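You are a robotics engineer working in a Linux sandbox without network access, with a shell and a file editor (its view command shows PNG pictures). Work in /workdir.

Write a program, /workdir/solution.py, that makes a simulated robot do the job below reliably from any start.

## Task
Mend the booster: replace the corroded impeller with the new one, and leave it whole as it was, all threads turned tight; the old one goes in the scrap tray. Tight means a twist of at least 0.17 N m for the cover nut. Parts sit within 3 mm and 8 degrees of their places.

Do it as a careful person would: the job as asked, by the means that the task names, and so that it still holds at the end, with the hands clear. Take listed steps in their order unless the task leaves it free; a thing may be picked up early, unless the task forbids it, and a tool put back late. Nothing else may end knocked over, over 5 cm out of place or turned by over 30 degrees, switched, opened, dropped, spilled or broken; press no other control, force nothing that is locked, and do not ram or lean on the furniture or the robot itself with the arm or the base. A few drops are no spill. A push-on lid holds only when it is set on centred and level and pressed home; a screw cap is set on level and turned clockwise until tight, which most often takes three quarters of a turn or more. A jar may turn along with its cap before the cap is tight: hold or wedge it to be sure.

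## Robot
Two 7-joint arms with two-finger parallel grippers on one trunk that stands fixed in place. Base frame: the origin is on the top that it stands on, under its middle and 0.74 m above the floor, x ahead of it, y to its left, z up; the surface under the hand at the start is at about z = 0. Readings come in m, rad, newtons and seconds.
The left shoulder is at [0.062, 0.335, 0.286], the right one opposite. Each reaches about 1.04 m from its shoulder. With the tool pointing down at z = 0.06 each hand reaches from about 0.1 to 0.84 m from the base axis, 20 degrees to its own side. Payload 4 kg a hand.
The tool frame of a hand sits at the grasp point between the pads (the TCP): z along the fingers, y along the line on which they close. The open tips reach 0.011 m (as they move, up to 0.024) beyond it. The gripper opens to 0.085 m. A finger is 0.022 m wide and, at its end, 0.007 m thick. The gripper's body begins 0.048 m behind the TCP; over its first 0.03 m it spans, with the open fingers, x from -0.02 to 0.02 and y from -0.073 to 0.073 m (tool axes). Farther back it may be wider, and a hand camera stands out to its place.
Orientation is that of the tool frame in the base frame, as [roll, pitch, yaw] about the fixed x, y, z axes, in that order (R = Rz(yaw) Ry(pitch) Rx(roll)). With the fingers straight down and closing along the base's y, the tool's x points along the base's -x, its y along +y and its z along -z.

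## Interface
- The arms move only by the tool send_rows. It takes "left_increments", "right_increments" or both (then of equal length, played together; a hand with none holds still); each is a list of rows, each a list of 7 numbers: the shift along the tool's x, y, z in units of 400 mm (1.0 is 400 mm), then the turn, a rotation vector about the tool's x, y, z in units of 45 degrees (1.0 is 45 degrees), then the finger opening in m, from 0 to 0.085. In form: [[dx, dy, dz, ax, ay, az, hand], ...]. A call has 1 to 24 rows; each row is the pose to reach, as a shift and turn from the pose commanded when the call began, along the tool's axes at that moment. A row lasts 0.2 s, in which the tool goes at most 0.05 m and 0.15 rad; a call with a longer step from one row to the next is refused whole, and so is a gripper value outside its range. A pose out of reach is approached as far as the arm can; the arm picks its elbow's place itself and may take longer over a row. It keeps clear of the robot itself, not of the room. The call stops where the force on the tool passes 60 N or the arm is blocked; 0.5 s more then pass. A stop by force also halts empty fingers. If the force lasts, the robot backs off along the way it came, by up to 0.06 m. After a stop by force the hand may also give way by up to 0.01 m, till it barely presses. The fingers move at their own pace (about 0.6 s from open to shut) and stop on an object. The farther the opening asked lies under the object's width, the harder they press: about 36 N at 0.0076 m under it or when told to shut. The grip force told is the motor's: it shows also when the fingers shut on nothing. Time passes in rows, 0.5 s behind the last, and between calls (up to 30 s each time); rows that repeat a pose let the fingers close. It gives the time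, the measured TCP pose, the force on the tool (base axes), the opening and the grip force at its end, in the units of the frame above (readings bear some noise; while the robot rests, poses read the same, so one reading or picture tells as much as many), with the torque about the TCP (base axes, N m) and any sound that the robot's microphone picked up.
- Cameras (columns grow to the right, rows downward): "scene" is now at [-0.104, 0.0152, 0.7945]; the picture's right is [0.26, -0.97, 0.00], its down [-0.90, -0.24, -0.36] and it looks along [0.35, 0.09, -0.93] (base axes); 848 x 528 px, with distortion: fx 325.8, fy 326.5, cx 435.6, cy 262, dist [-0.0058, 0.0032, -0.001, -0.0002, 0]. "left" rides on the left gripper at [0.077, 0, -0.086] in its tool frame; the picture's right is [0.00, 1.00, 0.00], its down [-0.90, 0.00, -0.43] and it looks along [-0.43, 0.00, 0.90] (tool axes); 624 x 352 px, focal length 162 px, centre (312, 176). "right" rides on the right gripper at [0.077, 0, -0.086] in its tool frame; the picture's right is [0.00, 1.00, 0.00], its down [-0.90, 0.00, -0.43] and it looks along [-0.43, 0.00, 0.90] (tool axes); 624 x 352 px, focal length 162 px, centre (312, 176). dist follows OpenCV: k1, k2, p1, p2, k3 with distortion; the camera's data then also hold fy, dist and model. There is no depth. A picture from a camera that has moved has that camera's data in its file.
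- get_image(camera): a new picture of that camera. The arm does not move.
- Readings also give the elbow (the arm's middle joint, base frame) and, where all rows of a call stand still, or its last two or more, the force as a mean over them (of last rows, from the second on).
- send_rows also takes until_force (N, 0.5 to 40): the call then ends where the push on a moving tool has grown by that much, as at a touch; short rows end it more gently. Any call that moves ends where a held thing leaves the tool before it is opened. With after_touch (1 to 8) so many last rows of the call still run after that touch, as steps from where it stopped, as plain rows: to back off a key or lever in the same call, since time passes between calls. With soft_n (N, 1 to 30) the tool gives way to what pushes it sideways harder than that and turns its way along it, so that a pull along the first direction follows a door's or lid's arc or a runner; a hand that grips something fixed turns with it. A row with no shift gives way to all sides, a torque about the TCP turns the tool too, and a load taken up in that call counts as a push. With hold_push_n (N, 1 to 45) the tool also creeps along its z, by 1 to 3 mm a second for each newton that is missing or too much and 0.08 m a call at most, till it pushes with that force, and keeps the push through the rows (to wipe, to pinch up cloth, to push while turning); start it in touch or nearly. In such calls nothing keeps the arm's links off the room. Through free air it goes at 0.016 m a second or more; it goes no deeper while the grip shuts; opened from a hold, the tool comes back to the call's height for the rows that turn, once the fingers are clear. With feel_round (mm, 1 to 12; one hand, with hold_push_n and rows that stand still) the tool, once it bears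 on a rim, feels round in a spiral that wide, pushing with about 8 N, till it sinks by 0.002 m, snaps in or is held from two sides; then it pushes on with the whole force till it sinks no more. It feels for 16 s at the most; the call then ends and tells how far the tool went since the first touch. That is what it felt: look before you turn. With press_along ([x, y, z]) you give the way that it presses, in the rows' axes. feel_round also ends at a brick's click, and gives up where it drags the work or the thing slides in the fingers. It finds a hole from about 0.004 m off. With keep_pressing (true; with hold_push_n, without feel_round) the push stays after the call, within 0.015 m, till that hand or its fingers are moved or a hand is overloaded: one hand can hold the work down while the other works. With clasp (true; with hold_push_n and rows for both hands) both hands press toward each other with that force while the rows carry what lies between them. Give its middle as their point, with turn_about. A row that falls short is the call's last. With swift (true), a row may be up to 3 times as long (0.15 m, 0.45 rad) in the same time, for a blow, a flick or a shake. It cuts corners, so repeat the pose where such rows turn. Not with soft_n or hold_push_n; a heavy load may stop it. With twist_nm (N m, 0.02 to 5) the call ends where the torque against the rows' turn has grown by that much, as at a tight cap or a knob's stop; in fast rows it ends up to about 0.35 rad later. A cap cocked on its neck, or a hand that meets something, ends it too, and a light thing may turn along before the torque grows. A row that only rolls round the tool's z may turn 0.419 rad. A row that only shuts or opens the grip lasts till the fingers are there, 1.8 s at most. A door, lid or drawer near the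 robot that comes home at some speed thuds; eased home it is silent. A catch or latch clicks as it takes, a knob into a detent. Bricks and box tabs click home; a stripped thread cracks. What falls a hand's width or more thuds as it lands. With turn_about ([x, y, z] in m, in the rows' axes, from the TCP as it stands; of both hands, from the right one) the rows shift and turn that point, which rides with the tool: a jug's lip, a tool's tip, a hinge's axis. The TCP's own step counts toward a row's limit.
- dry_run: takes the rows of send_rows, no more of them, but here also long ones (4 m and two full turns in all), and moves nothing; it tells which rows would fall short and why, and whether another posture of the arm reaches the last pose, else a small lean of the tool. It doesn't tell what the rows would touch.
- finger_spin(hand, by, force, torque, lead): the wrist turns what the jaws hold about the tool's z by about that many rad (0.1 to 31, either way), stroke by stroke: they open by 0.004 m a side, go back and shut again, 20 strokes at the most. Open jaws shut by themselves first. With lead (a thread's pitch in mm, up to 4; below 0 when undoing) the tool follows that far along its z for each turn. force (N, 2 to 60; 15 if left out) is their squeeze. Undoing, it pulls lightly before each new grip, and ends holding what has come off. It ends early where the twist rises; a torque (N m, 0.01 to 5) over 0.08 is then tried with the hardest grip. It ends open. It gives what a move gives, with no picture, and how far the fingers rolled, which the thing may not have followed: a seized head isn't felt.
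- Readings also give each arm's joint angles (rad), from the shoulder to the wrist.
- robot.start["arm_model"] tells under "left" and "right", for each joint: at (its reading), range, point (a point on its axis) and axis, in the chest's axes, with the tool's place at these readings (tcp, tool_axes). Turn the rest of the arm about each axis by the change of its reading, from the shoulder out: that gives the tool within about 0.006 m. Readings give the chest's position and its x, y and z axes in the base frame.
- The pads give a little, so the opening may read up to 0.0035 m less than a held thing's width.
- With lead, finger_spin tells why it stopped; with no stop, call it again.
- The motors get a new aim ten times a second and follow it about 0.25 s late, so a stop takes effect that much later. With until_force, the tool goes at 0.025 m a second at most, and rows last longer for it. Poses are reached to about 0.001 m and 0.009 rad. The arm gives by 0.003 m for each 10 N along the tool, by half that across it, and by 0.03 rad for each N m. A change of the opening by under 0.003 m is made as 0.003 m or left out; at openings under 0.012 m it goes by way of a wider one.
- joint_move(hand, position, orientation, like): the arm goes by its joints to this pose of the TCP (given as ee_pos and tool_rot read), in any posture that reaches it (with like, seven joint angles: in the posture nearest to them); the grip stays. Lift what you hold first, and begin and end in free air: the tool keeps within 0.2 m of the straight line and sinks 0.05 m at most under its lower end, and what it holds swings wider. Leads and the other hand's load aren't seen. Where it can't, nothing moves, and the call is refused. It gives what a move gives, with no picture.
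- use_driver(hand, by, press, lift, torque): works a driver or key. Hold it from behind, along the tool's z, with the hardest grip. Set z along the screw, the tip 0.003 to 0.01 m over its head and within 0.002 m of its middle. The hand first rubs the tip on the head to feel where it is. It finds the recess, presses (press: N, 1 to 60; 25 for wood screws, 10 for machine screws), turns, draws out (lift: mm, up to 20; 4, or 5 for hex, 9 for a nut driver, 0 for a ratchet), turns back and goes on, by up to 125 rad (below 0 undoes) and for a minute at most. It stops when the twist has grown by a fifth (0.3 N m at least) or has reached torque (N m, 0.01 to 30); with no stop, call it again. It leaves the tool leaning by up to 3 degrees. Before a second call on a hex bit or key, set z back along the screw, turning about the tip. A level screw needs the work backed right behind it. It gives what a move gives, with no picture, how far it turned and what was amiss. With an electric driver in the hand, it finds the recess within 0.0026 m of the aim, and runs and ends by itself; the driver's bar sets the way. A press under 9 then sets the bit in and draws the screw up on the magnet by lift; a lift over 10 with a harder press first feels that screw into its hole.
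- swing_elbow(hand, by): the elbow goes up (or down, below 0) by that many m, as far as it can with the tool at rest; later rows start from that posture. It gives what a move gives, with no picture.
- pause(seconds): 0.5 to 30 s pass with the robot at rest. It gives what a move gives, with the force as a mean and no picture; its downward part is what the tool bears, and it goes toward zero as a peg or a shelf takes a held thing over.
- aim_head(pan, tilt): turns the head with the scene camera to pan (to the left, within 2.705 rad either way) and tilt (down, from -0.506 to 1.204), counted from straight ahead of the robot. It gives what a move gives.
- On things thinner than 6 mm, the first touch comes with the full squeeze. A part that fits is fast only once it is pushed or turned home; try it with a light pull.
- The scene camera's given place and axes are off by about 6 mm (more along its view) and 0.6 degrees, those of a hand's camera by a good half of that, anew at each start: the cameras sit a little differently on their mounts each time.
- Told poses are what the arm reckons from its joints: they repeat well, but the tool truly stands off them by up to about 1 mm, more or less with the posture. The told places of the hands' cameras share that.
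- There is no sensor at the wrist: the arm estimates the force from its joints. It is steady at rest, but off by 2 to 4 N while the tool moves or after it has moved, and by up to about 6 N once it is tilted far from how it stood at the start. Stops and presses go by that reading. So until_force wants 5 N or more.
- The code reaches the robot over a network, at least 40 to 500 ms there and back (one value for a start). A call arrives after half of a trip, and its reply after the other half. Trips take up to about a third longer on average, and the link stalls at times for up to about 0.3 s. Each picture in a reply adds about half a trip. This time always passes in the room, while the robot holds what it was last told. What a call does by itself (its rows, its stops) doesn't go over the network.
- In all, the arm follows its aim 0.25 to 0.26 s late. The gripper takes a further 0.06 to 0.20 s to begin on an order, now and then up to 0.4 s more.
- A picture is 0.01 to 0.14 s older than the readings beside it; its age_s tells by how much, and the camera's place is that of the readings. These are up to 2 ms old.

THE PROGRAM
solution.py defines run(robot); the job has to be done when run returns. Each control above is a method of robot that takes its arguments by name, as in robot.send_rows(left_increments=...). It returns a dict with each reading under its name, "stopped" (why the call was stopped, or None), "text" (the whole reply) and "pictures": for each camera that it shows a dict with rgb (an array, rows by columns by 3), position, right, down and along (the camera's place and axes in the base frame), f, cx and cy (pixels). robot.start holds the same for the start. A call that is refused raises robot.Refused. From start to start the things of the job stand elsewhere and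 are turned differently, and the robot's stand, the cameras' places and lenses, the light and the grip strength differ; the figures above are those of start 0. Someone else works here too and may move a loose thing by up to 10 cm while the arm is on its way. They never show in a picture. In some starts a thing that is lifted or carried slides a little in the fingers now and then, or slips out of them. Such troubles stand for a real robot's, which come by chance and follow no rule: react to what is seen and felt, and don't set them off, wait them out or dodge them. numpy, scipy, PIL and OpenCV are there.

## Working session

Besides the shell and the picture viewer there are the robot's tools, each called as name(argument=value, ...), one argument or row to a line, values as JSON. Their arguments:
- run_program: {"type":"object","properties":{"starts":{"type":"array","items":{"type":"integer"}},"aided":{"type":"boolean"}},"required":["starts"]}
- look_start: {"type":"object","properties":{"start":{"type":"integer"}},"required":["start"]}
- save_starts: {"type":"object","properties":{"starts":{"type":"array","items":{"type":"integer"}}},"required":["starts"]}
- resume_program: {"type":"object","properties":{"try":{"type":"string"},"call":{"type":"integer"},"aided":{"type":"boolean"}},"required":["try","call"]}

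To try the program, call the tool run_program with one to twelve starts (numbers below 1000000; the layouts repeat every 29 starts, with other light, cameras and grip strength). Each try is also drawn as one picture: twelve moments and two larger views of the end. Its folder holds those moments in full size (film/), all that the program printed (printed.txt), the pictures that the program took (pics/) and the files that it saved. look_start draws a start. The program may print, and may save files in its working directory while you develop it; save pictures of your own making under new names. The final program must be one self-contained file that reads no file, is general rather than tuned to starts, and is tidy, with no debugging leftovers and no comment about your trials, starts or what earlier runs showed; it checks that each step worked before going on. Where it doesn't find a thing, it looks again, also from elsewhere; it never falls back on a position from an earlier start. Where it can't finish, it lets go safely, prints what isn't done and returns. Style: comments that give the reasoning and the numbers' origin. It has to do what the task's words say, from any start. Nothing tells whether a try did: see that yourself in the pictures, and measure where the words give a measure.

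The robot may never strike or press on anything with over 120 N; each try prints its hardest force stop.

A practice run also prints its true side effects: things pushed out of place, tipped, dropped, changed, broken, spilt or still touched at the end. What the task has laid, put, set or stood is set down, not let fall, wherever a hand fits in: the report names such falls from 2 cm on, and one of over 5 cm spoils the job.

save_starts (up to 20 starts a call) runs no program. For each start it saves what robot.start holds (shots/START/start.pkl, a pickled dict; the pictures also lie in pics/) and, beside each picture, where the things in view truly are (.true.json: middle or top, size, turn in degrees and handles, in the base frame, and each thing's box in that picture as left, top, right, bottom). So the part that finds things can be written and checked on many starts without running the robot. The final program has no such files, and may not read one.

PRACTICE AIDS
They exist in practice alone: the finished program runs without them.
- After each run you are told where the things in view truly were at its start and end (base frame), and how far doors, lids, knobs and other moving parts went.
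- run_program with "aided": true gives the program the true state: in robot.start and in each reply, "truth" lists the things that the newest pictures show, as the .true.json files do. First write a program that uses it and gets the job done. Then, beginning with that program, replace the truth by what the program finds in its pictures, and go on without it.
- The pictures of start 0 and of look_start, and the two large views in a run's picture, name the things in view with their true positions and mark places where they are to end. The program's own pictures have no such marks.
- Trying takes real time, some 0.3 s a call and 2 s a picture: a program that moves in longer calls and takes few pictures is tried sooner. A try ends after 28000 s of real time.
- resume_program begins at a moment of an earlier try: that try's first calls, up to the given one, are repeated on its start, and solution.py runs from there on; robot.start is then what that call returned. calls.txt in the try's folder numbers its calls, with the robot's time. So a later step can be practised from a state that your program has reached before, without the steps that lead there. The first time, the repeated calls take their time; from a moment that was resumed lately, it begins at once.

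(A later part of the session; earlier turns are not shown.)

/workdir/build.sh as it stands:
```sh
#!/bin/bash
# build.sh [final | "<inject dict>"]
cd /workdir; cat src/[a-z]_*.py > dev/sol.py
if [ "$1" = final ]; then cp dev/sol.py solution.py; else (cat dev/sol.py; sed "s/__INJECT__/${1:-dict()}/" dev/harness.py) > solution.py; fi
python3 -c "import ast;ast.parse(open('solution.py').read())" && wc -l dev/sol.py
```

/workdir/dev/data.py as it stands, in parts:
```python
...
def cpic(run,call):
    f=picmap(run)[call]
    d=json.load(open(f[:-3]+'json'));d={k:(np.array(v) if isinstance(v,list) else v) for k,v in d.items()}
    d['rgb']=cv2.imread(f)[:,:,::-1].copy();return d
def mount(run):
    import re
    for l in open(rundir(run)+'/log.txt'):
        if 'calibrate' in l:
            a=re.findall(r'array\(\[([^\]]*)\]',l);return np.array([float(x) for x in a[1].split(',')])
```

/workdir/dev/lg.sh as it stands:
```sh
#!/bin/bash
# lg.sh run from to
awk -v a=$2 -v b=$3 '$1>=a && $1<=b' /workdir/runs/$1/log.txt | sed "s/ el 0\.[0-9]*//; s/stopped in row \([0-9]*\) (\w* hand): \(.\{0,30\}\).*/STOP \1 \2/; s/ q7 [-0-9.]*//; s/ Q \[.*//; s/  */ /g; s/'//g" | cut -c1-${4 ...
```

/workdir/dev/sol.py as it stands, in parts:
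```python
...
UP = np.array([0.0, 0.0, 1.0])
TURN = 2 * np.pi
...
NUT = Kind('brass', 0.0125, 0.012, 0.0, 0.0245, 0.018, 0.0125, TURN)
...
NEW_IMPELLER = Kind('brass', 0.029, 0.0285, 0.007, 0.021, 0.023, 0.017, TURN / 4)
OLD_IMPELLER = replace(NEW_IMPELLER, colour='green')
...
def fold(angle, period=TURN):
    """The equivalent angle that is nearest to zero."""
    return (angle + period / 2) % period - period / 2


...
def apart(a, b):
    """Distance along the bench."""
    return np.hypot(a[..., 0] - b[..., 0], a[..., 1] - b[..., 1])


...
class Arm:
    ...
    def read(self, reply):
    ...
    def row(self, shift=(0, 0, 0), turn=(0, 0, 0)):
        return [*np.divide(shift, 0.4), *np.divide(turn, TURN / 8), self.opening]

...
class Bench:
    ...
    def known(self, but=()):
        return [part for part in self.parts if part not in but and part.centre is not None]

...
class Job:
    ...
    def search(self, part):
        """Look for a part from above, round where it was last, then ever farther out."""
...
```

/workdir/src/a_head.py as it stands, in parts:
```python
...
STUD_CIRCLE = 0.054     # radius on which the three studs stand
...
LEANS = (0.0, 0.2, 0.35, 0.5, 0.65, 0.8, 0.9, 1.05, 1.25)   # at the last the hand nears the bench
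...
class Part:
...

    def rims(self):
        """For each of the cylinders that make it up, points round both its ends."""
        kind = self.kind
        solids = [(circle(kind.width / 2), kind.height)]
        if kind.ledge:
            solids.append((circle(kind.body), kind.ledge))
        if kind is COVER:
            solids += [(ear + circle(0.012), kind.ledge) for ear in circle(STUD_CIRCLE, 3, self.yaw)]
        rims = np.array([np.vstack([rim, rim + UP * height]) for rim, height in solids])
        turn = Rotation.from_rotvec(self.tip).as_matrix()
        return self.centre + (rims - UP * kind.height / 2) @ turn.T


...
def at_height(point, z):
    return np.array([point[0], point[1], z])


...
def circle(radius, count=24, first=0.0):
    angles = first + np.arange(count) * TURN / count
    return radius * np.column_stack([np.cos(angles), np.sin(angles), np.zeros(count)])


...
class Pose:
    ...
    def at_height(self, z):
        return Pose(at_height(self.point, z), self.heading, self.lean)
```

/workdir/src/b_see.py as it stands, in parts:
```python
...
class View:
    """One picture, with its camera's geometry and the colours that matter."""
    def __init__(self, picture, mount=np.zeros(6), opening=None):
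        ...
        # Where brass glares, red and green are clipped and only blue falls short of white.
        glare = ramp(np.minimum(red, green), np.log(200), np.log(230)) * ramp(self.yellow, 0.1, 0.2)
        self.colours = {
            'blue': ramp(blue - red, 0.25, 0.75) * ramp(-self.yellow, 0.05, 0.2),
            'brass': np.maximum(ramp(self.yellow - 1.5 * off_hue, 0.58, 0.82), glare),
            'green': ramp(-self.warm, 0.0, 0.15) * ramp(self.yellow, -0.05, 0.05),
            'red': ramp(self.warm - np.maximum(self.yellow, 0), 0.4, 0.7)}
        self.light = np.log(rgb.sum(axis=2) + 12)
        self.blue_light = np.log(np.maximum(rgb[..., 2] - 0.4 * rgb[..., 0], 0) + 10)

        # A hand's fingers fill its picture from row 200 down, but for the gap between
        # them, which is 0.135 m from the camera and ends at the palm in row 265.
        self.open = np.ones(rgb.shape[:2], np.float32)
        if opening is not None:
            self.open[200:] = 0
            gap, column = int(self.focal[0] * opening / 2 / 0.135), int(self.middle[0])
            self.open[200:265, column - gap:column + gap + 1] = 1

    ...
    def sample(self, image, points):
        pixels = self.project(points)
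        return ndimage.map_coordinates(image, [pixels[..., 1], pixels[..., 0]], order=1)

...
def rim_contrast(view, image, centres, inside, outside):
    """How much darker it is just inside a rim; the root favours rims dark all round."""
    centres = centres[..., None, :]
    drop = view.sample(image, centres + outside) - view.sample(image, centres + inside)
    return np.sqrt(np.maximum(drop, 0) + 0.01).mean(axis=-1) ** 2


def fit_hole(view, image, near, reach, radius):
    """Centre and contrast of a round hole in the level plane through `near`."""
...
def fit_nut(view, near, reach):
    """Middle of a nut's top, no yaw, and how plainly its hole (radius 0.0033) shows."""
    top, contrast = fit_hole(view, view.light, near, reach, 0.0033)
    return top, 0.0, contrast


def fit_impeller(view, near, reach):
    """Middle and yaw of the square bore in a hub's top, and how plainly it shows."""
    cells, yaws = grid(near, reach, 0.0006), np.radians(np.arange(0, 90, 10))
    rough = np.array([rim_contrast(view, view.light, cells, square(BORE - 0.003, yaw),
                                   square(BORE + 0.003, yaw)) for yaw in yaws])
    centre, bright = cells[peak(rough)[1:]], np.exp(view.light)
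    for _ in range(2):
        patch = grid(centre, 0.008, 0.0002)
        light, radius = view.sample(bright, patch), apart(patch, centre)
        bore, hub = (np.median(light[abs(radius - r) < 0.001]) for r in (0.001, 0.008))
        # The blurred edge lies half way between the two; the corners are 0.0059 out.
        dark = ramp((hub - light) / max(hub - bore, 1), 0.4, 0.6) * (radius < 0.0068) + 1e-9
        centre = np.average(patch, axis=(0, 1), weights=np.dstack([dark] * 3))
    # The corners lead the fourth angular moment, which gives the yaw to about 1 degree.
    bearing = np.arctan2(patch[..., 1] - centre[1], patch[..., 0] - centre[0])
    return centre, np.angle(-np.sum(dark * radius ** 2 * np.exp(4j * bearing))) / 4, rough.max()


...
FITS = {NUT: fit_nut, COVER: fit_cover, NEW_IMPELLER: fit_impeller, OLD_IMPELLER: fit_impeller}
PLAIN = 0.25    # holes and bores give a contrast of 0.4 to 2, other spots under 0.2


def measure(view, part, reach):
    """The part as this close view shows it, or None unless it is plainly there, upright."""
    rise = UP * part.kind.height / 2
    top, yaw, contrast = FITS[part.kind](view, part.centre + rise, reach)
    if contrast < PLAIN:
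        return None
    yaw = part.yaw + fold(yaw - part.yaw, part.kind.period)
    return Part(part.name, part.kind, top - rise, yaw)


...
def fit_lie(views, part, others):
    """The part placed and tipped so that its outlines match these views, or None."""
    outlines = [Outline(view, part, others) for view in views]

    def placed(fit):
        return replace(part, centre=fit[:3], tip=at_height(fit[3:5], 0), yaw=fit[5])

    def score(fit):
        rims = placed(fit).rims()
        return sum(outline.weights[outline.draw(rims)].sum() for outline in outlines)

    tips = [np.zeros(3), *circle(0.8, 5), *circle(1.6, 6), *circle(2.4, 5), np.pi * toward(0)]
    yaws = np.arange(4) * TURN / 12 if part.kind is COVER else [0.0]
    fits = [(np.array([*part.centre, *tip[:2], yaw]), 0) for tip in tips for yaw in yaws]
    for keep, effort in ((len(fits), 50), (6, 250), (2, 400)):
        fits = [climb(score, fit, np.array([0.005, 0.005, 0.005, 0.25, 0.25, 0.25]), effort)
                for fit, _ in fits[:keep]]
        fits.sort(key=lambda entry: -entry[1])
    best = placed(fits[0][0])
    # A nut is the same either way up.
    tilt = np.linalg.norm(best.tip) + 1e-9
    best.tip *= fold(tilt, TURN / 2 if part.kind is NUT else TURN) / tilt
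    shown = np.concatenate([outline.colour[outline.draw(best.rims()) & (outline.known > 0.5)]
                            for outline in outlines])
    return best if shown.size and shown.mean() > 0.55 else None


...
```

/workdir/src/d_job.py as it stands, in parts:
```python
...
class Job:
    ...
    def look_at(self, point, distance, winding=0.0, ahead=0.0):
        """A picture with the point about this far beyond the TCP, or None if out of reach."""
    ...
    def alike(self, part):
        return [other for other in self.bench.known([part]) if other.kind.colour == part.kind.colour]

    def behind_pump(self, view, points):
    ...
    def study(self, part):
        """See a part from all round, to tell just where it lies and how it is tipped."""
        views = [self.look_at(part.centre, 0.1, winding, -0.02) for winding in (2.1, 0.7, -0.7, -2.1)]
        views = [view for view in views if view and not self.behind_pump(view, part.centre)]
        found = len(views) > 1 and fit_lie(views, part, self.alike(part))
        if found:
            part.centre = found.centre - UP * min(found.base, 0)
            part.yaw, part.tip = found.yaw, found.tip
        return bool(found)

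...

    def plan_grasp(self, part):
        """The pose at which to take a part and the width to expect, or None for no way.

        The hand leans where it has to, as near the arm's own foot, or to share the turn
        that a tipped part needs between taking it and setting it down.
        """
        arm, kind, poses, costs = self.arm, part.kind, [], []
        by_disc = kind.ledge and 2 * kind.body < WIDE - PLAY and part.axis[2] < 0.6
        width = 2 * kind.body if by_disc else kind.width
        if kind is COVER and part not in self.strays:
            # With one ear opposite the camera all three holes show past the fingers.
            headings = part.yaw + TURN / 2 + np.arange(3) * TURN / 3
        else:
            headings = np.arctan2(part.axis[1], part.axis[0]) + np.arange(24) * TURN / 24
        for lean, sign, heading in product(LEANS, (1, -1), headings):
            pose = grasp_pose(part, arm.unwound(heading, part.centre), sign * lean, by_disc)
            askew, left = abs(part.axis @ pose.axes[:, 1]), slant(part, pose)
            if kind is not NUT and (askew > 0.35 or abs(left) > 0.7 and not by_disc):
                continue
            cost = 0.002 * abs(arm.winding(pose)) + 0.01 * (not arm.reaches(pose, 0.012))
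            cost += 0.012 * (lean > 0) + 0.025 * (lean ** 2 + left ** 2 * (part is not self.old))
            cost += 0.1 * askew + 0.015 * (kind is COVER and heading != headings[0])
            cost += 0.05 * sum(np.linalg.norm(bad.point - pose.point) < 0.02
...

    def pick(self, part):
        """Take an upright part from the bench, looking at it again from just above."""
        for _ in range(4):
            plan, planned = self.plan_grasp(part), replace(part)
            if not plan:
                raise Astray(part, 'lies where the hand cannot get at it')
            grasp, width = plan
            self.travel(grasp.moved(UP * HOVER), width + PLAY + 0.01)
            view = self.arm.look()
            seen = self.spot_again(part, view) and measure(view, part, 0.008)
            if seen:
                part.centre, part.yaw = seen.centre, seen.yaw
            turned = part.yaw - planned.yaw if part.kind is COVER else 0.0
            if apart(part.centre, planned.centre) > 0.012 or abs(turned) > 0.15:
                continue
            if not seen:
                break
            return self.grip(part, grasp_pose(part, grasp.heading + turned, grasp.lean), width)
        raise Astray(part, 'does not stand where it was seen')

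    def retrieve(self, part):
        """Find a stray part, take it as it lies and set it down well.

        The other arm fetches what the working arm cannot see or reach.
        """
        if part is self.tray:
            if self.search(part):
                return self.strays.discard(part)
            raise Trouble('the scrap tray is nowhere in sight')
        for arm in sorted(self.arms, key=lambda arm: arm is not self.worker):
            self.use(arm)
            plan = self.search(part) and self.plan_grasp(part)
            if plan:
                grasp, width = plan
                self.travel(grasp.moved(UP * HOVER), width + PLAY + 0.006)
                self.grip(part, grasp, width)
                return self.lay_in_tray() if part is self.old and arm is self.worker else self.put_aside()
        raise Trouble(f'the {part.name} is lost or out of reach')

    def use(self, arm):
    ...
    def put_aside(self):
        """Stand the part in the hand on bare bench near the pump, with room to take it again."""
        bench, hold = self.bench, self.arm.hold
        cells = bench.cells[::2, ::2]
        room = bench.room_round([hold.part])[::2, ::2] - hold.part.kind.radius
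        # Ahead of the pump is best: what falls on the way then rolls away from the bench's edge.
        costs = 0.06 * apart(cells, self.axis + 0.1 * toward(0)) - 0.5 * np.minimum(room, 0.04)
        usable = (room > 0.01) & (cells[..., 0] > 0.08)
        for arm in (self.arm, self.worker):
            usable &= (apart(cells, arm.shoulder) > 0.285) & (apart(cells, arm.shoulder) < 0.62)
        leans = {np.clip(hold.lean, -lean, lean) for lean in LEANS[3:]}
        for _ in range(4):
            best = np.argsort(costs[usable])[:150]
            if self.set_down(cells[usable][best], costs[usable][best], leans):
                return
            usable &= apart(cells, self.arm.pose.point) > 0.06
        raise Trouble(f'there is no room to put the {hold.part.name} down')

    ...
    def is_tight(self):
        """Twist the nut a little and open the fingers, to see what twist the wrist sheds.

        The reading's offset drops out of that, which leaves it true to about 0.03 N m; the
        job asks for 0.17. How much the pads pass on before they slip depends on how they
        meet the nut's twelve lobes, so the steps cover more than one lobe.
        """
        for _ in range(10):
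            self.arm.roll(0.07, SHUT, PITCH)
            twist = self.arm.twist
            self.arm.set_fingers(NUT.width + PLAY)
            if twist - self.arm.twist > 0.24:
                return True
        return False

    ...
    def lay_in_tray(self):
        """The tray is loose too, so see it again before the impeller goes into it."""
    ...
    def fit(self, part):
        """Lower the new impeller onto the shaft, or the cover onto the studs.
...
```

View /workdir/v/a.png

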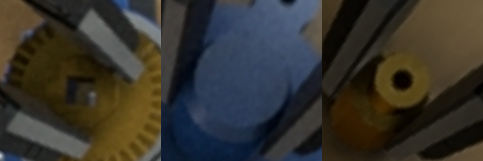

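```bash
cd /workdir && cat > dev/t13.py <<'EOF'
import sys;sys.path.insert(0,'/workdir/dev')
from data import *;from sol import *
import re
res={}
for d in sorted(glob.glob('/workdir/runs/016_start*')+glob.glob('/workdir/runs/018_start*')):
    run=os.path.basename(d)
    for l in open(d+'/log.txt'):
        m=re.search(r'^ *(\d+) .*measure (\w+ ?\w*) c=.*<[a-z ]* \[ *(\S+) +(\S+) +(\S+) *\] (\S+)> TRUE d=\[ *(\S+) +(\S+) .* yaw (\S+)',l)
        if not m or 'cover' in l: continue
        n=m.group(2);kind=NUT if 'nut' in n else NEW_IMPELLER if 'new' in n else OLD_IMPELLER
        c=np.array([float(m.group(k)) for k in (3,4,5)])+UP*kind.height/2;v=View(cpic(run,int(m.group(1))),mount(run),0.05)
        t=c-np.array([float(m.group(7)),float(m.group(8)),0])*1e-3;ty=np.radians(float(m.group(9)))
        rgb=v.picture['rgb'].astype(np.float32);row=[]
        for img in (v.light,np.log(np.maximum(rgb[...,1]-0.6*rgb[...,2],0)+5),np.log(np.maximum(rgb[...,1]-0.9*rgb[...,2],0)+5)):
            v.light=img;top,yaw,con=FITS[kind](v,t,0.005);row.append((con,1e3*apart(top,t),abs(np.degrees(fold(yaw-ty,TURN/4)))*(kind is not NUT)))
        res.setdefault(n.split()[-1] if kind is NUT else n,[]).append(row)
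for k,v in res.items():
    v=np.array(v)
    for i in range(3): print(k,i,'con',np.round(np.sort(v[:,i,0])[[0,1,len(v)//2]],2),'err',np.round(np.sort(v[:,i,1])[[len(v)//2,-2,-1]],2),'yaw',np.round(np.sort(v[:,i,2])[[len(v)//2,-2,-1]],2))
EOF
python3 dev/t13.py
```

```text
corroded impeller 0 con [1.06 1.14 1.54] err [0.54 1.   1.19] yaw [0.53 0.85 1.04]
corroded impeller 1 con [0.83 0.9  0.99] err [0.57 1.01 1.2 ] yaw [0.39 0.93 1.12]
corroded impeller 2 con [0.62 0.62 0.7 ] err [0.61 1.03 1.21] yaw [0.92 1.16 1.16]
new impeller 0 con [0.44 0.97 1.52] err [0.55 2.33 7.54] yaw [0.74 2.6  6.72]
new impeller 1 con [0.77 0.8  1.47] err [0.56 1.85 2.3 ] yaw [0.56 2.32 3.14]
new impeller 2 con [0.66 0.79 1.36] err [0.54 1.94 2.25] yaw [0.72 2.76 3.62]
nut 0 con [0.82 0.86 1.58] err [0.58 2.2  2.22] yaw [0. 0. 0.]
nut 1 con [0.73 0.75 1.54] err [0.62 2.27 2.29] yaw [0. 0. 0.]
nut 2 con [0.65 0.66 1.42] err [0.65 2.29 2.29] yaw [0. 0. 0.]
```

```bash
cd /workdir && python3 - <<'EOF'
def sub(p,pairs):
    s=open(p).read()
    for a,b in pairs:
        assert s.count(a)==1,(p,a,s.count(a))
        s=s.replace(a,b)
    open(p,'w').write(s)
sub('src/a_head.py',[
("            solids += [(ear + circle(0.012), kind.ledge) for ear in circle(STUD_CIRCLE, 3, self.yaw)]\n",
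 "            ears = circle(STUD_CIRCLE, 3, self.yaw)\n            solids += [(ear + circle(0.012), kind.ledge) for ear in ears]\n"),
("    def rims(self):\n",
 "    def standing_on(self, floor):\n        return replace(self, centre=self.centre + UP * (floor - self.base))\n\n    def rims(self):\n"),
])
sub('src/b_see.py',[
("        self.blue_light = np.log(np.maximum(rgb[..., 2] - 0.4 * rgb[..., 0], 0) + 10)\n",
 "        # In these a hole is dark even where it shows the bench, or a grey gleam on its wall.\n"
 "        self.blue_light = np.log(np.maximum(rgb[..., 2] - 0.4 * rgb[..., 0], 0) + 10)\n"
 "        self.yellow_light = np.log(np.maximum(rgb[..., 1] - 0.6 * rgb[..., 2], 0) + 5)\n"),
("fit_hole(view, view.light, near, reach, 0.0033)","fit_hole(view, view.yellow_light, near, reach, 0.0033)"),
("rim_contrast(view, view.light, cells, square","rim_contrast(view, view.yellow_light, cells, square"),
("np.exp(view.light)","np.exp(view.yellow_light)"),
("PLAIN = 0.25    # holes and bores give a contrast of 0.4 to 2, other spots under 0.2\n",""),
("    if contrast < PLAIN:\n        return None\n",
 "    # Holes give a contrast of 0.5 to 2. So may shadows, but they have no top of this colour.\n"
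 "    colour = view.sample(view.colours[part.kind.colour], top + circle(0.008)).mean()\n"
 "    if contrast < 0.3 or colour < 0.5:\n        return None\n"),
("        return replace(part, centre=fit[:3], tip=at_height(fit[3:5], 0), yaw=fit[5])\n",
 "        guess = replace(part, centre=fit[:3], tip=at_height(fit[3:5], 0), yaw=fit[5])\n        return guess.standing_on(abs(fit[2]))\n"),
("np.array([*part.centre, *tip[:2], yaw])","np.array([*part.centre[:2], part.base, *tip[:2], yaw])"),
])
sub('src/d_job.py',[
("        return [other for other in self.bench.known([part]) if other.kind.colour == part.kind.colour]\n",
 "        others = self.bench.known([part])\n        return [other for other in others if other.kind.colour == part.kind.colour]\n"),
("""        views = [self.look_at(part.centre, 0.1, winding, -0.02) for winding in (2.1, 0.7, -0.7, -2.1)]
""","""        windings = np.linspace(2.1, -2.1, 4)
        views = [self.look_at(part.centre, 0.1, winding, -0.02) for winding in windings]
"""),
("""            part.centre = found.centre - UP * min(found.base, 0)
            part.yaw, part.tip = found.yaw, found.tip
""","""            part.centre, part.yaw, part.tip = found.centre, found.yaw, found.tip
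"""),
("""                return self.lay_in_tray() if part is self.old and arm is self.worker else self.put_aside()
""","""                scrap = part is self.old and arm is self.worker
                return self.lay_in_tray() if scrap else self.put_aside()
"""),
("usable = (room > 0.01) & (cells[..., 0] > 0.08)","usable = (room > 0.01) & (cells[..., 0] > 0.08) & (apart(cells, self.axis) > 0.16)"),
("def plan_grasp(self, part):","def plan_grasp(self, part, leans=LEANS):"),
("product(LEANS, (1, -1), headings)","product(leans, (1, -1), headings)"),
("def pick(self, part):","def pick(self, part, leans=LEANS):"),
("self.plan_grasp(part), replace(part)","self.plan_grasp(part, leans), replace(part)"),
("            self.put_aside()\n            self.pick(part)\n","            self.put_aside()\n            self.pick(part, leans=[0.0])\n"),
("for _ in range(10):\n            try:","for _ in range(15):\n            try:"),
])
EOF
cp src/a_head.py /tmp/; cat > dev/sub.py <<'EOF'
def sub(p,pairs):
    p='/workdir/src/'+p+'.py';s=open(p).read()
    for a,b in pairs:
        if isinstance(a,tuple): a=s[s.index(a[0]):s.index(a[1],s.index(a[0]))]
        assert s.count(a)==1,(p,a,s.count(a))
        s=s.replace(a,b)
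    open(p,'w').write(s)
EOF
./build.sh "dict(nut=0.7,cover=1,corroded=1,new=1,max=1)"; python3 dev/lint.py | grep -v "^unused [a-z_]* in\|attrs"
```

```text
1407 dev/sol.py
long 409 fits = [(np.array([*part.centre[:2], part.base, *tip[:2], ya
```

run_program(
  starts=[2,3,7,10,11,21],
  aided=true,
)

```text
start 2: the program ran to its end; ended at 1641 s after 1008 calls; force stops 0; side effects: none; picture: runs/019_start2/film.png
truly, at the start (base frame, m): new impeller middle [0.309, -0.196, 0.012], turned -3.0 degrees; pump cover middle [0.239, -0.03, 0.166], turned -90.0 degrees; cover nut middle [0.277, -0.077, 0.167], turned -90.0 degrees; cover nut middle [0.277, 0.017, 0.167], turned -90.0 degrees; cover nut middle [0.196, -0.03, 0.167], turned -90.0 degrees; booster scrap top [0.26, 0.17, 0.004], turned -90.0 degrees; leaflet middle [0.485, 0.202, 0.133], turned -96.0 degrees; scrap tray middle [0.26, 0.17, 0.014], turned -90.0 degrees; thumb nut middle [0.339, -0.342, 0.008], turned -90.0 degrees; thumb nut middle [0.396, -0.342, 0.008], turned -90.0 degrees; thumb nut middle [0.282, -0.342, 0.008], turned -90.0 degrees
truly, at the end (base frame, m): new impeller middle [0.305, -0.201, 0.012], turned 6.0 degrees; pump cover middle [0.457, -0.447, 0.038], turned 47.0 degrees; cover nut middle [0.45, -0.11, 0.009], turned 81.0 degrees; cover nut middle [0.431, -0.19, 0.009], turned -15.0 degrees; cover nut middle [0.39, -0.128, 0.009], turned -62.0 degrees; corroded impeller middle [0.25, -0.03, 0.153], turned -90.0 degrees; booster scrap top [0.26, 0.17, 0.004], turned -90.0 degrees; green slat middle [0.373, -0.485, 0.033], turned -90.0 degrees; white slat middle [0.413, -0.485, 0.033], turned -90.0 degrees; white slat middle [0.331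, -0.485, 0.033], turned -90.0 degrees; white slat middle [0.289, -0.485, 0.033], turned -90.0 degrees; green slat middle [0.247, -0.485, 0.033], turned -90.0 degrees; leaflet middle [0.485, 0.202, 0.133], turned -96.0 degrees; thumb nut middle [0.396, -0.342, 0.008], turned -90.0 degrees; slat board middle [0.309, -0.485, 0.009], turned -90.0 degrees; thumb nut middle [0.339, -0.342, 0.008], turned -90.0 degrees
inject second nut
!! 118 set_down the second nut slipped out of the hand
inject cover
!! 203 set_down the cover slipped out of the hand
!! 275 retrieve the cover is lost or out of reach
!! 342 retrieve the cover is lost or out of reach
!! 396 retrieve the cover is lost or out of reach
!! 451 retrieve the cover is lost or out of reach
!! 514 retrieve the cover is lost or out of reach
!! 563 retrieve the cover is lost or out of reach
!! 618 retrieve the cover is lost or out of reach
!! 672 retrieve the cover is lost or out of reach
!! 727 retrieve the cover is lost or out of reach
!! 781 retrieve the cover is lost or out of reach
!! 836 retrieve the cover is lost or out of reach
!! 891 retrieve the cover is lost or out of reach
!! 945 retrieve the cover is lost or out of reach
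!! 1000 retrieve the cover is lost or out of reach
Stopped, as the cover is lost or out of reach. Not done: take the cover off; lay the corroded impeller in the tray; fit the new impeller; fit the cover; screw the first nut tight; screw the second nut tight; screw the third nut tight
clock 1640.7

start 3: the program ran to its end; ended at 1678 s after 874 calls; force stops 0; side effects: booster impeller was dropped, not set down; booster nut1 was dropped, not set down; booster worn was dropped, not set down; booster cover was dropped, not set down; picture: runs/019_start3/film.png
truly, at the start (base frame, m): new impeller middle [0.269, -0.274, 0.012], turned -157.0 degrees; pump cover middle [0.239, -0.03, 0.166], turned -90.0 degrees; cover nut middle [0.277, -0.077, 0.167], turned -90.0 degrees; cover nut middle [0.277, 0.017, 0.167], turned -90.0 degrees; cover nut middle [0.196, -0.03, 0.167], turned -90.0 degrees; booster scrap top [0.26, 0.17, 0.004], turned -90.0 degrees; leaflet middle [0.489, 0.126, 0.133], turned -101.0 degrees; thumb nut middle [0.396, -0.342, 0.008], turned -90.0 degrees; thumb nut middle [0.339, -0.342, 0.008], turned -90.0 degrees; scrap tray middle [0.26, 0.17, 0.014], turned -90.0 degrees; thumb nut middle [0.282, -0.342, 0.008], turned -90.0 degrees; thumb nut middle [0.225, -0.342, 0.008], turned -90.0 degrees; white slat middle [0.415, -0.485, 0.033], turned -90.0 degrees; green slat middle [0.373, -0.485, 0.033], turned -90.0 degrees; white slat middle [0.331, -0.485, 0.033], turned -90.0 degrees; white slat middle [0.289, -0.485, 0.033], turned -90.0 degrees
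truly, at the end (base frame, m): 
inject third nut
!! 159 set_down the third nut slipped out of the hand
inject cover
!! 203 set_down the cover slipped out of the hand
inject corroded impeller
!! 250 lay_in_tray the corroded impeller slipped out of the hand
inject new impeller
!! 300 set_down the new impeller slipped out of the hand
!! 465 see_in_hand the third nut slid in the fingers
!! 476 pick the third nut does not stand where it was seen
!! 522 see_in_hand the third nut slid in the fingers
!! 567 start_nut the third nut does not take the thread
!! 581 see_in_hand the third nut slid in the fingers
!! 596 see_in_hand the third nut slid in the fingers
!! 636 start_nut the third nut does not take the thread
!! 650 see_in_hand the third nut slid in the fingers
!! 665 see_in_hand the third nut slid in the fingers
!! 712 start_nut the third nut does not take the thread
!! 748 start_nut the third nut does not take the thread
!! 794 start_nut the third nut does not take the thread
!! 809 see_in_hand the third nut slid in the fingers
!! 845 start_nut the third nut does not take the thread
!! 862 see_in_hand the third nut slid in the fingers
Stopped, as the third nut slid in the fingers. Not done: screw the third nut tight
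clock 1677.8

start 7: the program ran to its end; ended at 1891 s after 999 calls; force stops 0; side effects: booster worn was dropped, not set down; picture: runs/019_start7/film.png
truly, at the start (base frame, m): new impeller middle [0.298, -0.208, 0.012], turned 95.0 degrees; pump cover middle [0.239, -0.03, 0.166], turned -90.0 degrees; cover nut middle [0.277, -0.077, 0.167], turned -90.0 degrees; cover nut middle [0.277, 0.017, 0.167], turned -90.0 degrees; cover nut middle [0.196, -0.03, 0.167], turned -90.0 degrees; booster scrap top [0.274, 0.115, 0.004], turned 3.0 degrees; leaflet middle [0.482, 0.28, 0.133], turned -86.0 degrees; scrap tray middle [0.274, 0.115, 0.014], turned 3.0 degrees; thumb nut middle [0.339, -0.342, 0.008], turned -90.0 degrees
truly, at the end (base frame, m): new impeller middle [0.298, -0.208, 0.012], turned 95.0 degrees; pump cover middle [0.441, -0.232, 0.016], turned -75.0 degrees; cover nut middle [0.39, -0.109, 0.009], turned -137.0 degrees; cover nut middle [0.471, -0.108, 0.009], turned -4.0 degrees; cover nut middle [0.43, -0.049, 0.009], turned -18.0 degrees; corroded impeller middle [0.198, 0.07, 0.014], turned -124.0 degrees; booster scrap top [0.274, 0.145, 0.004], turned -14.0 degrees; leaflet middle [0.482, 0.28, 0.133], turned -86.0 degrees; green slat middle [0.373, -0.485, 0.033], turned -90.0 degrees; white slat middle [0.415, -0.485, 0.033], turned -90.0 degrees; white slat middle [0.331, -0.485, 0.033], turned -90.0 degrees; white slat middle [0.289, -0.485, 0.033], turned -90.0 degrees; green slat middle [0.247, -0.485, 0.033], turned -90.0 degrees; thumb nut middle [0.396, -0.342, 0.008], turned -90.0 degrees; slat board middle [0.31, -0.485, 0.009], turned -90.0 degrees; thumb nut middle [0.339, -0.342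, 0.008], turned -90.0 degrees
inject second nut
!! 115 set_down the second nut slipped out of the hand
inject cover
!! 204 set_down the cover slipped out of the hand
inject corroded impeller
!! 251 lay_in_tray the corroded impeller slipped out of the hand
!! 301 retrieve the corroded impeller is lost or out of reach
!! 354 retrieve the corroded impeller is lost or out of reach
!! 407 retrieve the corroded impeller is lost or out of reach
!! 460 retrieve the corroded impeller is lost or out of reach
!! 513 retrieve the corroded impeller is lost or out of reach
!! 566 retrieve the corroded impeller is lost or out of reach
!! 619 retrieve the corroded impeller is lost or out of reach
!! 672 retrieve the corroded impeller is lost or out of reach
!! 725 retrieve the corroded impeller is lost or out of reach
!! 778 retrieve the corroded impeller is lost or out of reach
!! 831 retrieve the corroded impeller is lost or out of reach
!! 884 retrieve the corroded impeller is lost or out of reach
!! 937 retrieve the corroded impeller is lost or out of reach
!! 990 retrieve the corroded impeller is lost or out of reach
Stopped, as the corroded impeller is lost or out of reach. Not done: lay the corroded impeller in the tray; fit the new impeller; fit the cover; screw the first nut tight; screw the second nut tight; screw the third nut tight
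clock 1891.1

start 10: the program ran to its end; ended at 2417 s after 1227 calls; force stops 0; side effects: louvre nut3 was pushed out of place; picture: runs/019_start10/film.png
truly, at the start (base frame, m): new impeller middle [0.432, -0.153, 0.012], turned 108.0 degrees; pump cover middle [0.239, -0.03, 0.166], turned -90.0 degrees; cover nut middle [0.277, -0.077, 0.167], turned -90.0 degrees; cover nut middle [0.277, 0.017, 0.167], turned -90.0 degrees; cover nut middle [0.196, -0.03, 0.167], turned -90.0 degrees; booster scrap top [0.26, 0.17, 0.004], turned -90.0 degrees; leaflet middle [0.464, 0.202, 0.133], turned -100.0 degrees; scrap tray middle [0.26, 0.17, 0.014], turned -90.0 degrees; thumb nut middle [0.396, -0.342, 0.008], turned -90.0 degrees; thumb nut middle [0.339, -0.342, 0.008], turned -90.0 degrees; thumb nut middle [0.282, -0.342, 0.008], turned -90.0 degrees; thumb nut middle [0.225, -0.342, 0.008], turned -90.0 degrees; green slat middle [0.373, -0.485, 0.033], turned -90.0 degrees; white slat middle [0.415, -0.485, 0.033], turned -90.0 degrees; white slat middle [0.331, -0.485, 0.033], turned -90.0 degrees; white slat middle [0.289, -0.485, 0.033], turned -90.0 degrees
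truly, at the end (base frame, m): new impeller middle [0.432, -0.153, 0.012], turned 108.0 degrees; pump cover middle [0.239, -0.03, 0.166], turned -90.0 degrees; cover nut middle [0.414, -0.077, 0.009], turned -108.0 degrees; cover nut middle [0.326, 0.164, 0.013], turned -180.0 degrees; cover nut middle [0.35, -0.171, 0.009], turned -45.0 degrees; booster scrap top [0.258, 0.17, 0.004], turned -91.0 degrees; white slat middle [0.401, -0.483, 0.033], turned -87.0 degrees; green slat middle [0.361, -0.484, 0.033], turned -87.0 degrees; white slat middle [0.317, -0.486, 0.033], turned -87.0 degrees; white slat middle [0.277, -0.488, 0.033], turned -87.0 degrees; leaflet middle [0.464, 0.202, 0.133], turned -100.0 degrees; green slat middle [0.235, -0.49, 0.033], turned -87.0 degrees; thumb nut middle [0.411, -0.341, 0.008], turned -52.0 degrees; thumb nut middle [0.327, -0.35, 0.008], turned -95.0 degrees; slat board middle [0.298, -0.487, 0.009], turned -87.0 degrees; thumb nut middle [0.282, -0.342, 0.008], turned -90.0 degrees
!! 68 set_down the first nut slipped out of the hand
inject second nut
!! 143 set_down the second nut slipped out of the hand
!! 179 grip the second nut is not between the fingers
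!! 210 grip the second nut is not clear for the fingers
!! 259 unscrew a pose was out of reach
inject third nut
!! 304 set_down the third nut slipped out of the hand
!! 355 retrieve the third nut is lost or out of reach
!! 465 retrieve the third nut is lost or out of reach
!! 573 retrieve the third nut is lost or out of reach
!! 625 retrieve the third nut is lost or out of reach
!! 735 retrieve the third nut is lost or out of reach
!! 787 retrieve the third nut is lost or out of reach
!! 841 retrieve the third nut is lost or out of reach
!! 951 retrieve the third nut is lost or out of reach
!! 1003 retrieve the third nut is lost or out of reach
!! 1057 retrieve the third nut is lost or out of reach
!! 1111 retrieve the third nut is lost or out of reach
!! 1165 retrieve the third nut is lost or out of reach
!! 1219 retrieve the third nut is lost or out of reach
Stopped, as the third nut is lost or out of reach. Not done: take the third nut off; take the cover off; lay the corroded impeller in the tray; fit the new impeller; fit the cover; screw the first nut tight; screw the second nut tight; screw the third nut tight
clock 2416.4

start 11: the program ran to its end; ended at 2184 s after 1537 calls; force stops 0; side effects: none; picture: runs/019_start11/film.png
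truly, at the start (base frame, m): new impeller middle [0.391, -0.173, 0.012], turned -16.0 degrees; pump cover middle [0.239, -0.03, 0.166], turned -90.0 degrees; cover nut middle [0.277, -0.077, 0.167], turned -90.0 degrees; cover nut middle [0.277, 0.017, 0.167], turned -90.0 degrees; cover nut middle [0.196, -0.03, 0.167], turned -90.0 degrees; booster scrap top [0.26, 0.17, 0.004], turned -90.0 degrees; leaflet middle [0.442, 0.221, 0.133], turned -88.0 degrees; scrap tray middle [0.26, 0.17, 0.014], turned -90.0 degrees; thumb nut middle [0.339, -0.342, 0.008], turned -90.0 degrees; thumb nut middle [0.396, -0.342, 0.008], turned -90.0 degrees
truly, at the end (base frame, m): new impeller middle [0.391, -0.173, 0.012], turned -16.0 degrees; pump cover middle [0.239, -0.03, 0.166], turned -90.0 degrees; cover nut middle [0.277, -0.077, 0.167], turned -90.0 degrees; cover nut middle [0.277, 0.017, 0.167], turned -90.0 degrees; cover nut middle [0.219, -0.028, 0.171], turned 83.0 degrees; booster scrap top [0.26, 0.17, 0.004], turned -90.0 degrees; green slat middle [0.373, -0.485, 0.033], turned -90.0 degrees; white slat middle [0.415, -0.485, 0.033], turned -90.0 degrees; white slat middle [0.331, -0.485, 0.033], turned -90.0 degrees; leaflet middle [0.442, 0.221, 0.133], turned -88.0 degrees; white slat middle [0.289, -0.485, 0.033], turned -90.0 degrees; green slat middle [0.247, -0.485, 0.033], turned -90.0 degrees; thumb nut middle [0.396, -0.342, 0.008], turned -90.0 degrees; slat board middle [0.31, -0.485, 0.009], turned -90.0 degrees; thumb nut middle [0.339, -0.342, 0.008], turned -90.0 degrees; white slat middle [0.205, -0.485, 0.033], turned -90.0 degrees
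inject first nut
!! 71 set_down the first nut slipped out of the hand
!! 178 retrieve the first nut is lost or out of reach
!! 290 retrieve the first nut is lost or out of reach
!! 395 retrieve the first nut is lost or out of reach
!! 501 retrieve the first nut is lost or out of reach
!! 589 retrieve the first nut is lost or out of reach
!! 696 retrieve the first nut is lost or out of reach
!! 803 retrieve the first nut is lost or out of reach
!! 910 retrieve the first nut is lost or out of reach
!! 1018 retrieve the first nut is lost or out of reach
!! 1125 retrieve the first nut is lost or out of reach
!! 1249 retrieve the first nut is lost or out of reach
!! 1337 retrieve the first nut is lost or out of reach
!! 1424 retrieve the first nut is lost or out of reach
!! 1531 retrieve the first nut is lost or out of reach
Stopped, as the first nut is lost or out of reach. Not done: take the first nut off; take the second nut off; take the third nut off; take the cover off; lay the corroded impeller in the tray; fit the new impeller; fit the cover; screw the first nut tight; screw the second nut tight; screw the third nut tight
clock 2184.0

start 21: the program ran to its end; ended at 1733 s after 970 calls; force stops 0; side effects: booster nut2 was dropped, not set down; booster nut0 was dropped, not set down; booster impeller was dropped, not set down; booster worn was dropped, not set down; picture: runs/019_start21/film.png
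truly, at the start (base frame, m): new impeller middle [0.214, 0.366, 0.012], turned 13.0 degrees; pump cover middle [0.239, 0.57, 0.166], turned -90.0 degrees; cover nut middle [0.277, 0.523, 0.167], turned -90.0 degrees; cover nut middle [0.277, 0.617, 0.167], turned -90.0 degrees; cover nut middle [0.196, 0.57, 0.167], turned -90.0 degrees; booster scrap top [0.26, 0.77, 0.004], turned -90.0 degrees; green slat middle [0.373, 0.115, 0.033], turned -90.0 degrees; white slat middle [0.331, 0.115, 0.033], turned -90.0 degrees; white slat middle [0.415, 0.115, 0.033], turned -90.0 degrees; white slat middle [0.289, 0.115, 0.033], turned -90.0 degrees; green slat middle [0.247, 0.115, 0.033], turned -90.0 degrees; slat board middle [0.31, 0.115, 0.009], turned -90.0 degrees; white slat middle [0.205, 0.115, 0.033], turned -90.0 degrees; scrap tray middle [0.26, 0.77, 0.014], turned -90.0 degrees; thumb nut middle [0.396, 0.258, 0.008], turned -90.0 degrees; thumb nut middle [0.339, 0.258, 0.008], turned -90.0 degrees
truly, at the end (base frame, m): pump cover middle [0.256, 0.561, 0.166], turned 30.0 degrees; cover nut middle [0.39, 0.47, 0.009], turned -160.0 degrees; cover nut middle [0.35, 0.408, 0.009], turned -59.0 degrees; cover nut middle [0.452, 0.428, 0.009], turned 40.0 degrees; corroded impeller middle [0.264, 0.777, 0.016], turned -130.0 degrees; booster scrap top [0.26, 0.77, 0.004], turned -90.0 degrees
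inject first nut
!! 68 set_down the first nut slipped out of the hand
inject second nut
!! 145 set_down the second nut slipped out of the hand
inject cover
!! 236 set_down the cover slipped out of the hand
!! 263 retrieve the cover is lost or out of reach
inject corroded impeller
!! 317 lay_in_tray the corroded impeller slipped out of the hand
inject new impeller
!! 369 set_down the new impeller slipped out of the hand
!! 436 see_in_hand the cover slid in the fingers
!! 449 see_in_hand the cover slid in the fingers
!! 503 start_nut the first nut does not take the thread
!! 520 see_in_hand the first nut slid in the fingers
!! 560 start_nut the first nut does not take the thread
!! 578 see_in_hand the first nut slid in the fingers
!! 629 start_nut the first nut does not take the thread
!! 647 see_in_hand the first nut slid in the fingers
!! 683 start_nut the first nut does not take the thread
!! 730 start_nut the first nut does not take the thread
!! 773 start_nut the first nut does not take the thread
!! 789 see_in_hand the first nut slid in the fingers
!! 834 start_nut the first nut does not take the thread
!! 850 see_in_hand the first nut slid in the fingers
!! 898 start_nut the first nut does not take the thread
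!! 916 see_in_hand the first nut slid in the fingers
!! 957 start_nut the first nut does not take the thread
Stopped, as the first nut does not take the thread. Not done: screw the first nut tight; screw the second nut tight; screw the third nut tight
clock 1732.7
```

```bash
cd /workdir; dev/lg.sh 019_start3 455 600 190 | grep -E '< study|!!|measure|touch|until_force|comes_free' | head -50; echo; dev/lg.sh 019_start21 460 580 190 | grep -E '< study|!!|measure|< comes_free' | head -30
```

```text
 459 976.9 measure third nut c=0.61 d [ 8.6 -6.21] dyaw -87.2 <third nut [ 0.4982 -0.1521 0.009 ] 0.0> TRUE d=[ 7.2 -5.1 -4. ] yaw 62.0 tilt 90
 463 982.0 go r 8 [ 0.499 -0.152 0.0308] h-0.787 F [-1.1, 0.0, 0.8] Tz 0.04 w 0.0485 0.1 {until_force: 10}
 465 983.1 measure third nut c=1.21 d [ 4.3 -2.13] dyaw 0.0 <third nut [ 0.5028 -0.154 0.009 ] 0.0> TRUE d=[10.8 -8. -3. ] yaw 61.0 tilt 90
 465 983.1 !! see_in_hand Trouble the third nut slid in the fingers
 468 990.6 go r 13 [ 0.3504 -0.1709 0.0305] h-0.178 F [-0.5, 0.2, 1.5] Tz 0.1 w 0.0275 33.4 {until_force: 6} STOP 12 the force on the tool changed 
 473 995.6 measure third nut c=0.27 d [-2.63 8.65] dyaw -34.9 None TRUE d=[-0.8 0.4 -4. ] yaw 96.0 tilt 90
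 476 998.7 measure third nut c=0.46 d [-2.9 7.53] dyaw -34.9 None TRUE d=[-0.9 0.2 -4. ] yaw 96.0 tilt 90
 476 998.7 !! pick Astray the third nut does not stand where it was seen
 501 1034.8 < study True <third nut [ 0.3397 -0.1486 0.0122] 2.6 axis [-0.99 -0.1 0. ]>TRUE d=[ 0.7 0.4 -0.8] yaw 96.0 tilt 90
 505 1043.6 go r 8 [ 0.33 -0.1496 0.0306] h0.099 F [-0.7, -1.0, 0.8] Tz 0.07 w 0.0452 0.1 {until_force: 10}
 509 1052.3 go r 13 [ 0.36 -0.1722 0.0321] h-0.184 F [-0.5, 0.2, 2.6] Tz 0.01 w 0.0245 33.8 {until_force: 6} STOP 13 the force on the tool changed 
 514 1057.8 measure third nut c=1.66 d [-0.7 0.38] dyaw 13.6 <third nut [ 0.3518 -0.1709 0.009 ] 0.0> TRUE d=[-0.2 0.1 -0. ] yaw 152.0 tilt 180
 517 1062.0 go r 8 [ 0.3519 -0.1706 0.0303] h0.260 F [-0.6, -0.2, -0.2] Tz 0.0 w 0.0485 0.1 {until_force: 10}
 519 1063.3 measure third nut c=2.27 d [ 0.09 -0.12] dyaw 0.0 <third nut [ 0.3517 -0.1705 0.009 ] 0.0> TRUE d=[-0.3 0.5 -0. ] yaw 152.0 tilt 180
 522 1072.0 measure third nut c=1.49 d [-0.61 0.05] dyaw -172.1 None TRUE d=[-0.6 0.4 0.1] yaw -36.0 tilt 179
 522 1072.0 !! see_in_hand Trouble the third nut slid in the fingers
 526 1082.0 go r 13 [ 0.3294 -0.1899 0.0311] h1.183 F [-1.1, 0.0, 1.2] Tz 0.0 w 0.0245 34.0 {until_force: 6} STOP 12 the force on the tool changed 
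 531 1087.5 measure third nut c=1.86 d [-0.88 0.2 ] dyaw -52.5 <third nut [ 0.3294 -0.189 0.009 ] -0.0> TRUE d=[-0.6 1. 0. ] yaw -156.0 tilt 180
 535 1093.4 go r 8 [ 0.3294 -0.1892 0.0306] h0.520 F [-1.9, 0.9, 1.3] Tz 0.19 w 0.0485 0.0 {until_force: 10}
 537 1095.1 measure third nut c=1.92 d [0.11 0.22] dyaw 0.0 <third nut [ 0.3297 -0.189 0.009 ] -0.0> TRUE d=[-0.3 0. -0. ] yaw -156.0 tilt 180
 540 1103.4 measure third nut c=1.47 d [-0.8 -0.02] dyaw -157.5 <third nut [0.275 0.0165 0.2176] 0.0> TRUE d=[-2. -0.5 -0.4] yaw 2.0 tilt 180
 542 1105.9 go r 3 [0.2767 0.0161 0.1905] h-3.018 F [-0.2, 0.6, 0.4] Tz 0.16 w 0.0248 34.3 {until_force: 6}
 544 1108.2 go r 4 [0.2788 0.0171 0.1962] h-3.018 F [0.4, -0.3, 2.0] Tz 0.1 w 0.0248 33.9 {until_force: 6} STOP 4 the force on the tool changed 
 547 1114.7 > comes_free
 548 1115.6 < comes_free True 
 553 1126.8 go r 3 [0.276 0.0182 0.1964] h-3.020 F [-1.0, 0.1, 0.9] Tz 0.03 w 0.0248 34.0 {until_force: 6} STOP 3 the force on the tool changed 
 556 1133.4 > comes_free
 557 1134.2 < comes_free True 
 562 1145.5 go r 3 [0.2761 0.0146 0.1965] h-3.021 F [-0.6, 0.1, 1.9] Tz 0.05 w 0.0248 33.9 {until_force: 6} STOP 3 the force on the tool changed 
 565 1151.9 > comes_free
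 566 1152.8 < comes_free True 
 567 1153.7 !! start_nut Trouble the third nut does not take the thread
 570 1162.3 go r 13 [ 0.3494 -0.1698 0.0303] h-0.892 F [-1.2, -1.2, 1.9] Tz 0.15 w 0.0248 33.8 {until_force: 6} STOP 12 the force on the tool changed 
 575 1168.2 measure third nut c=1.79 d [-0.76 0.65] dyaw 80.8 <third nut [ 0.3499 -0.1707 0.009 ] -0.0> TRUE d=[-0.1 0.3 -0. ] yaw 123.0 tilt 180
 579 1173.3 go r 8 [ 0.3501 -0.1706 0.03 ] h0.255 F [-0.1, 1.2, 0.9] Tz 0.14 w 0.0488 0.1 {until_force: 10}
 581 1175.1 measure third nut c=2.24 d [0.48 0.33] dyaw 0.0 None TRUE d=[-0.2 0.4 0. ] yaw 123.0 tilt 180
 581 1175.1 !! see_in_hand Trouble the third nut slid in the fingers
 584 1180.9 go r 13 [ 0.3292 -0.1702 0.0303] h0.546 F [-0.1, 0.0, 1.9] Tz 0.07 w 0.0245 33.3 {until_force: 6} STOP 12 the force on the tool changed 
 589 1185.2 measure third nut c=1.81 d [-0.76 0.57] dyaw -16.7 <third nut [ 0.3287 -0.1701 0.009 ] 0.0> TRUE d=[-0.3 0.9 -0. ] yaw 139.0 tilt 180
 591 1188.5 go r 8 [ 0.329 -0.1702 0.0312] h0.520 F [0.0, 0.5, 0.5] Tz 0.04 w 0.0485 0.0 {until_force: 10}
 593 1190.1 measure third nut c=2.06 d [0.62 0.09] dyaw 0.0 <third nut [ 0.3291 -0.1695 0.009 ] 0.0> TRUE d=[0.1 0.5 0. ] yaw 139.0 tilt 180
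 596 1199.0 measure third nut c=1.47 d [-0.2 -0.55] dyaw -157.6 None TRUE d=[-1. 0.6 -0.3] yaw -64.0 tilt 180
 596 1199.0 !! see_in_hand Trouble the third nut slid in the fingers
 600 1209.1 go r 13 [ 0.328 -0.1907 0.0313] h1.192 F [-0.6, 0.7, 1.8] Tz 0.15 w 0.0245 33.7 {until_force: 6} STOP 12 the force on the tool changed 

 461 865.5 measure cover c=1.28 d [-0.47 -0.1 ] dyaw 0.1 <cover [0.4906 0.3887 0.0155] 147.4> TRUE d=[ 0.2 -1. -0.5] yaw -2.0 tilt 0
 464 872.5 measure cover c=1.19 d [-0.02 0.01] dyaw -0.0 <cover [0.2516 0.5688 0.2155] 179.6> TRUE d=[ 1. -1.5 -0.5] yaw 30.0 tilt 1
 471 883.7 measure first nut c=1.45 d [-0.61 -0.46] dyaw -6.0 <first nut [0.3706 0.6882 0.009 ] 0.0> TRUE d=[ 0.6 -0.8 -0. ] yaw 43.0 tilt 180
 476 889.1 measure first nut c=2.07 d [0.53 0.04] dyaw 0.0 <first nut [0.3716 0.6884 0.009 ] 0.0> TRUE d=[ 0.6 -0.6 0. ] yaw 43.0 tilt 180
 479 895.2 measure first nut c=1.42 d [ 0.08 -0.57] dyaw -83.5 <first nut [0.1964 0.5684 0.2165] 0.0> TRUE d=[ 1.4 -0.6 -0.5] yaw 126.0 tilt 179
 489 908.9 < comes_free True 
 502 930.7 < comes_free True 
 503 931.6 !! start_nut Trouble the first nut does not take the thread
 512 947.6 measure first nut c=1.66 d [-0.87 0.06] dyaw 171.4 <first nut [0.452 0.4283 0.009 ] 0.0> no truth
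 517 953.0 measure first nut c=2.56 d [-0.4 -0.65] dyaw 0.0 <first nut [0.4516 0.4285 0.009 ] 0.0> TRUE d=[ 0.6 -0.5 -0. ] yaw -129.0 tilt 180
 520 961.9 measure first nut c=1.55 d [ 1.81 -0.74] dyaw 172.4 <first nut [0.1992 0.5688 0.217 ] 360.0> TRUE d=[ 1.2 -1.2 -0. ] yaw 58.0 tilt 180
 520 961.9 !! see_in_hand Trouble the first nut slid in the fingers
 528 974.7 measure first nut c=1.44 d [0.42 0.3 ] dyaw -127.0 <first nut [0.391 0.6887 0.009 ] 0.0> TRUE d=[ 1. -1.3 -0. ] yaw -2.0 tilt 180
 532 979.2 measure first nut c=1.84 d [ 0.36 -0.25] dyaw 0.0 <first nut [0.391 0.6881 0.009 ] 0.0> TRUE d=[ 1. -0.9 0. ] yaw -2.0 tilt 180
 535 985.2 measure first nut c=1.54 d [-0.49 -0.29] dyaw -53.5 <first nut [0.1957 0.569 0.217 ] 0.0> TRUE d=[ 0.7 -1. 0. ] yaw 52.0 tilt 180
 543 996.8 < comes_free True 
 551 1014.0 < comes_free True 
 559 1031.2 < comes_free True 
 560 1032.0 !! start_nut Trouble the first nut does not take the thread
 569 1047.9 measure first nut c=1.63 d [-0.65 0.35] dyaw -158.5 <first nut [0.4518 0.4285 0.009 ] -360.0> no truth
 575 1054.0 measure first nut c=2.44 d [-0.27 -0.29] dyaw 0.0 <first nut [0.4515 0.4276 0.009 ] -360.0> TRUE d=[ 0.5 -0.4 0. ] yaw 157.0 tilt 180
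 578 1062.9 measure first nut c=1.51 d [ 1.3 -0.74] dyaw 172.1 <first nut [0.1982 0.5678 0.2174] 0.0> TRUE d=[ 1.2 -1.2 -0.6] yaw -15.0 tilt 180
 578 1062.9 !! see_in_hand Trouble the first nut slid in the fingers
```

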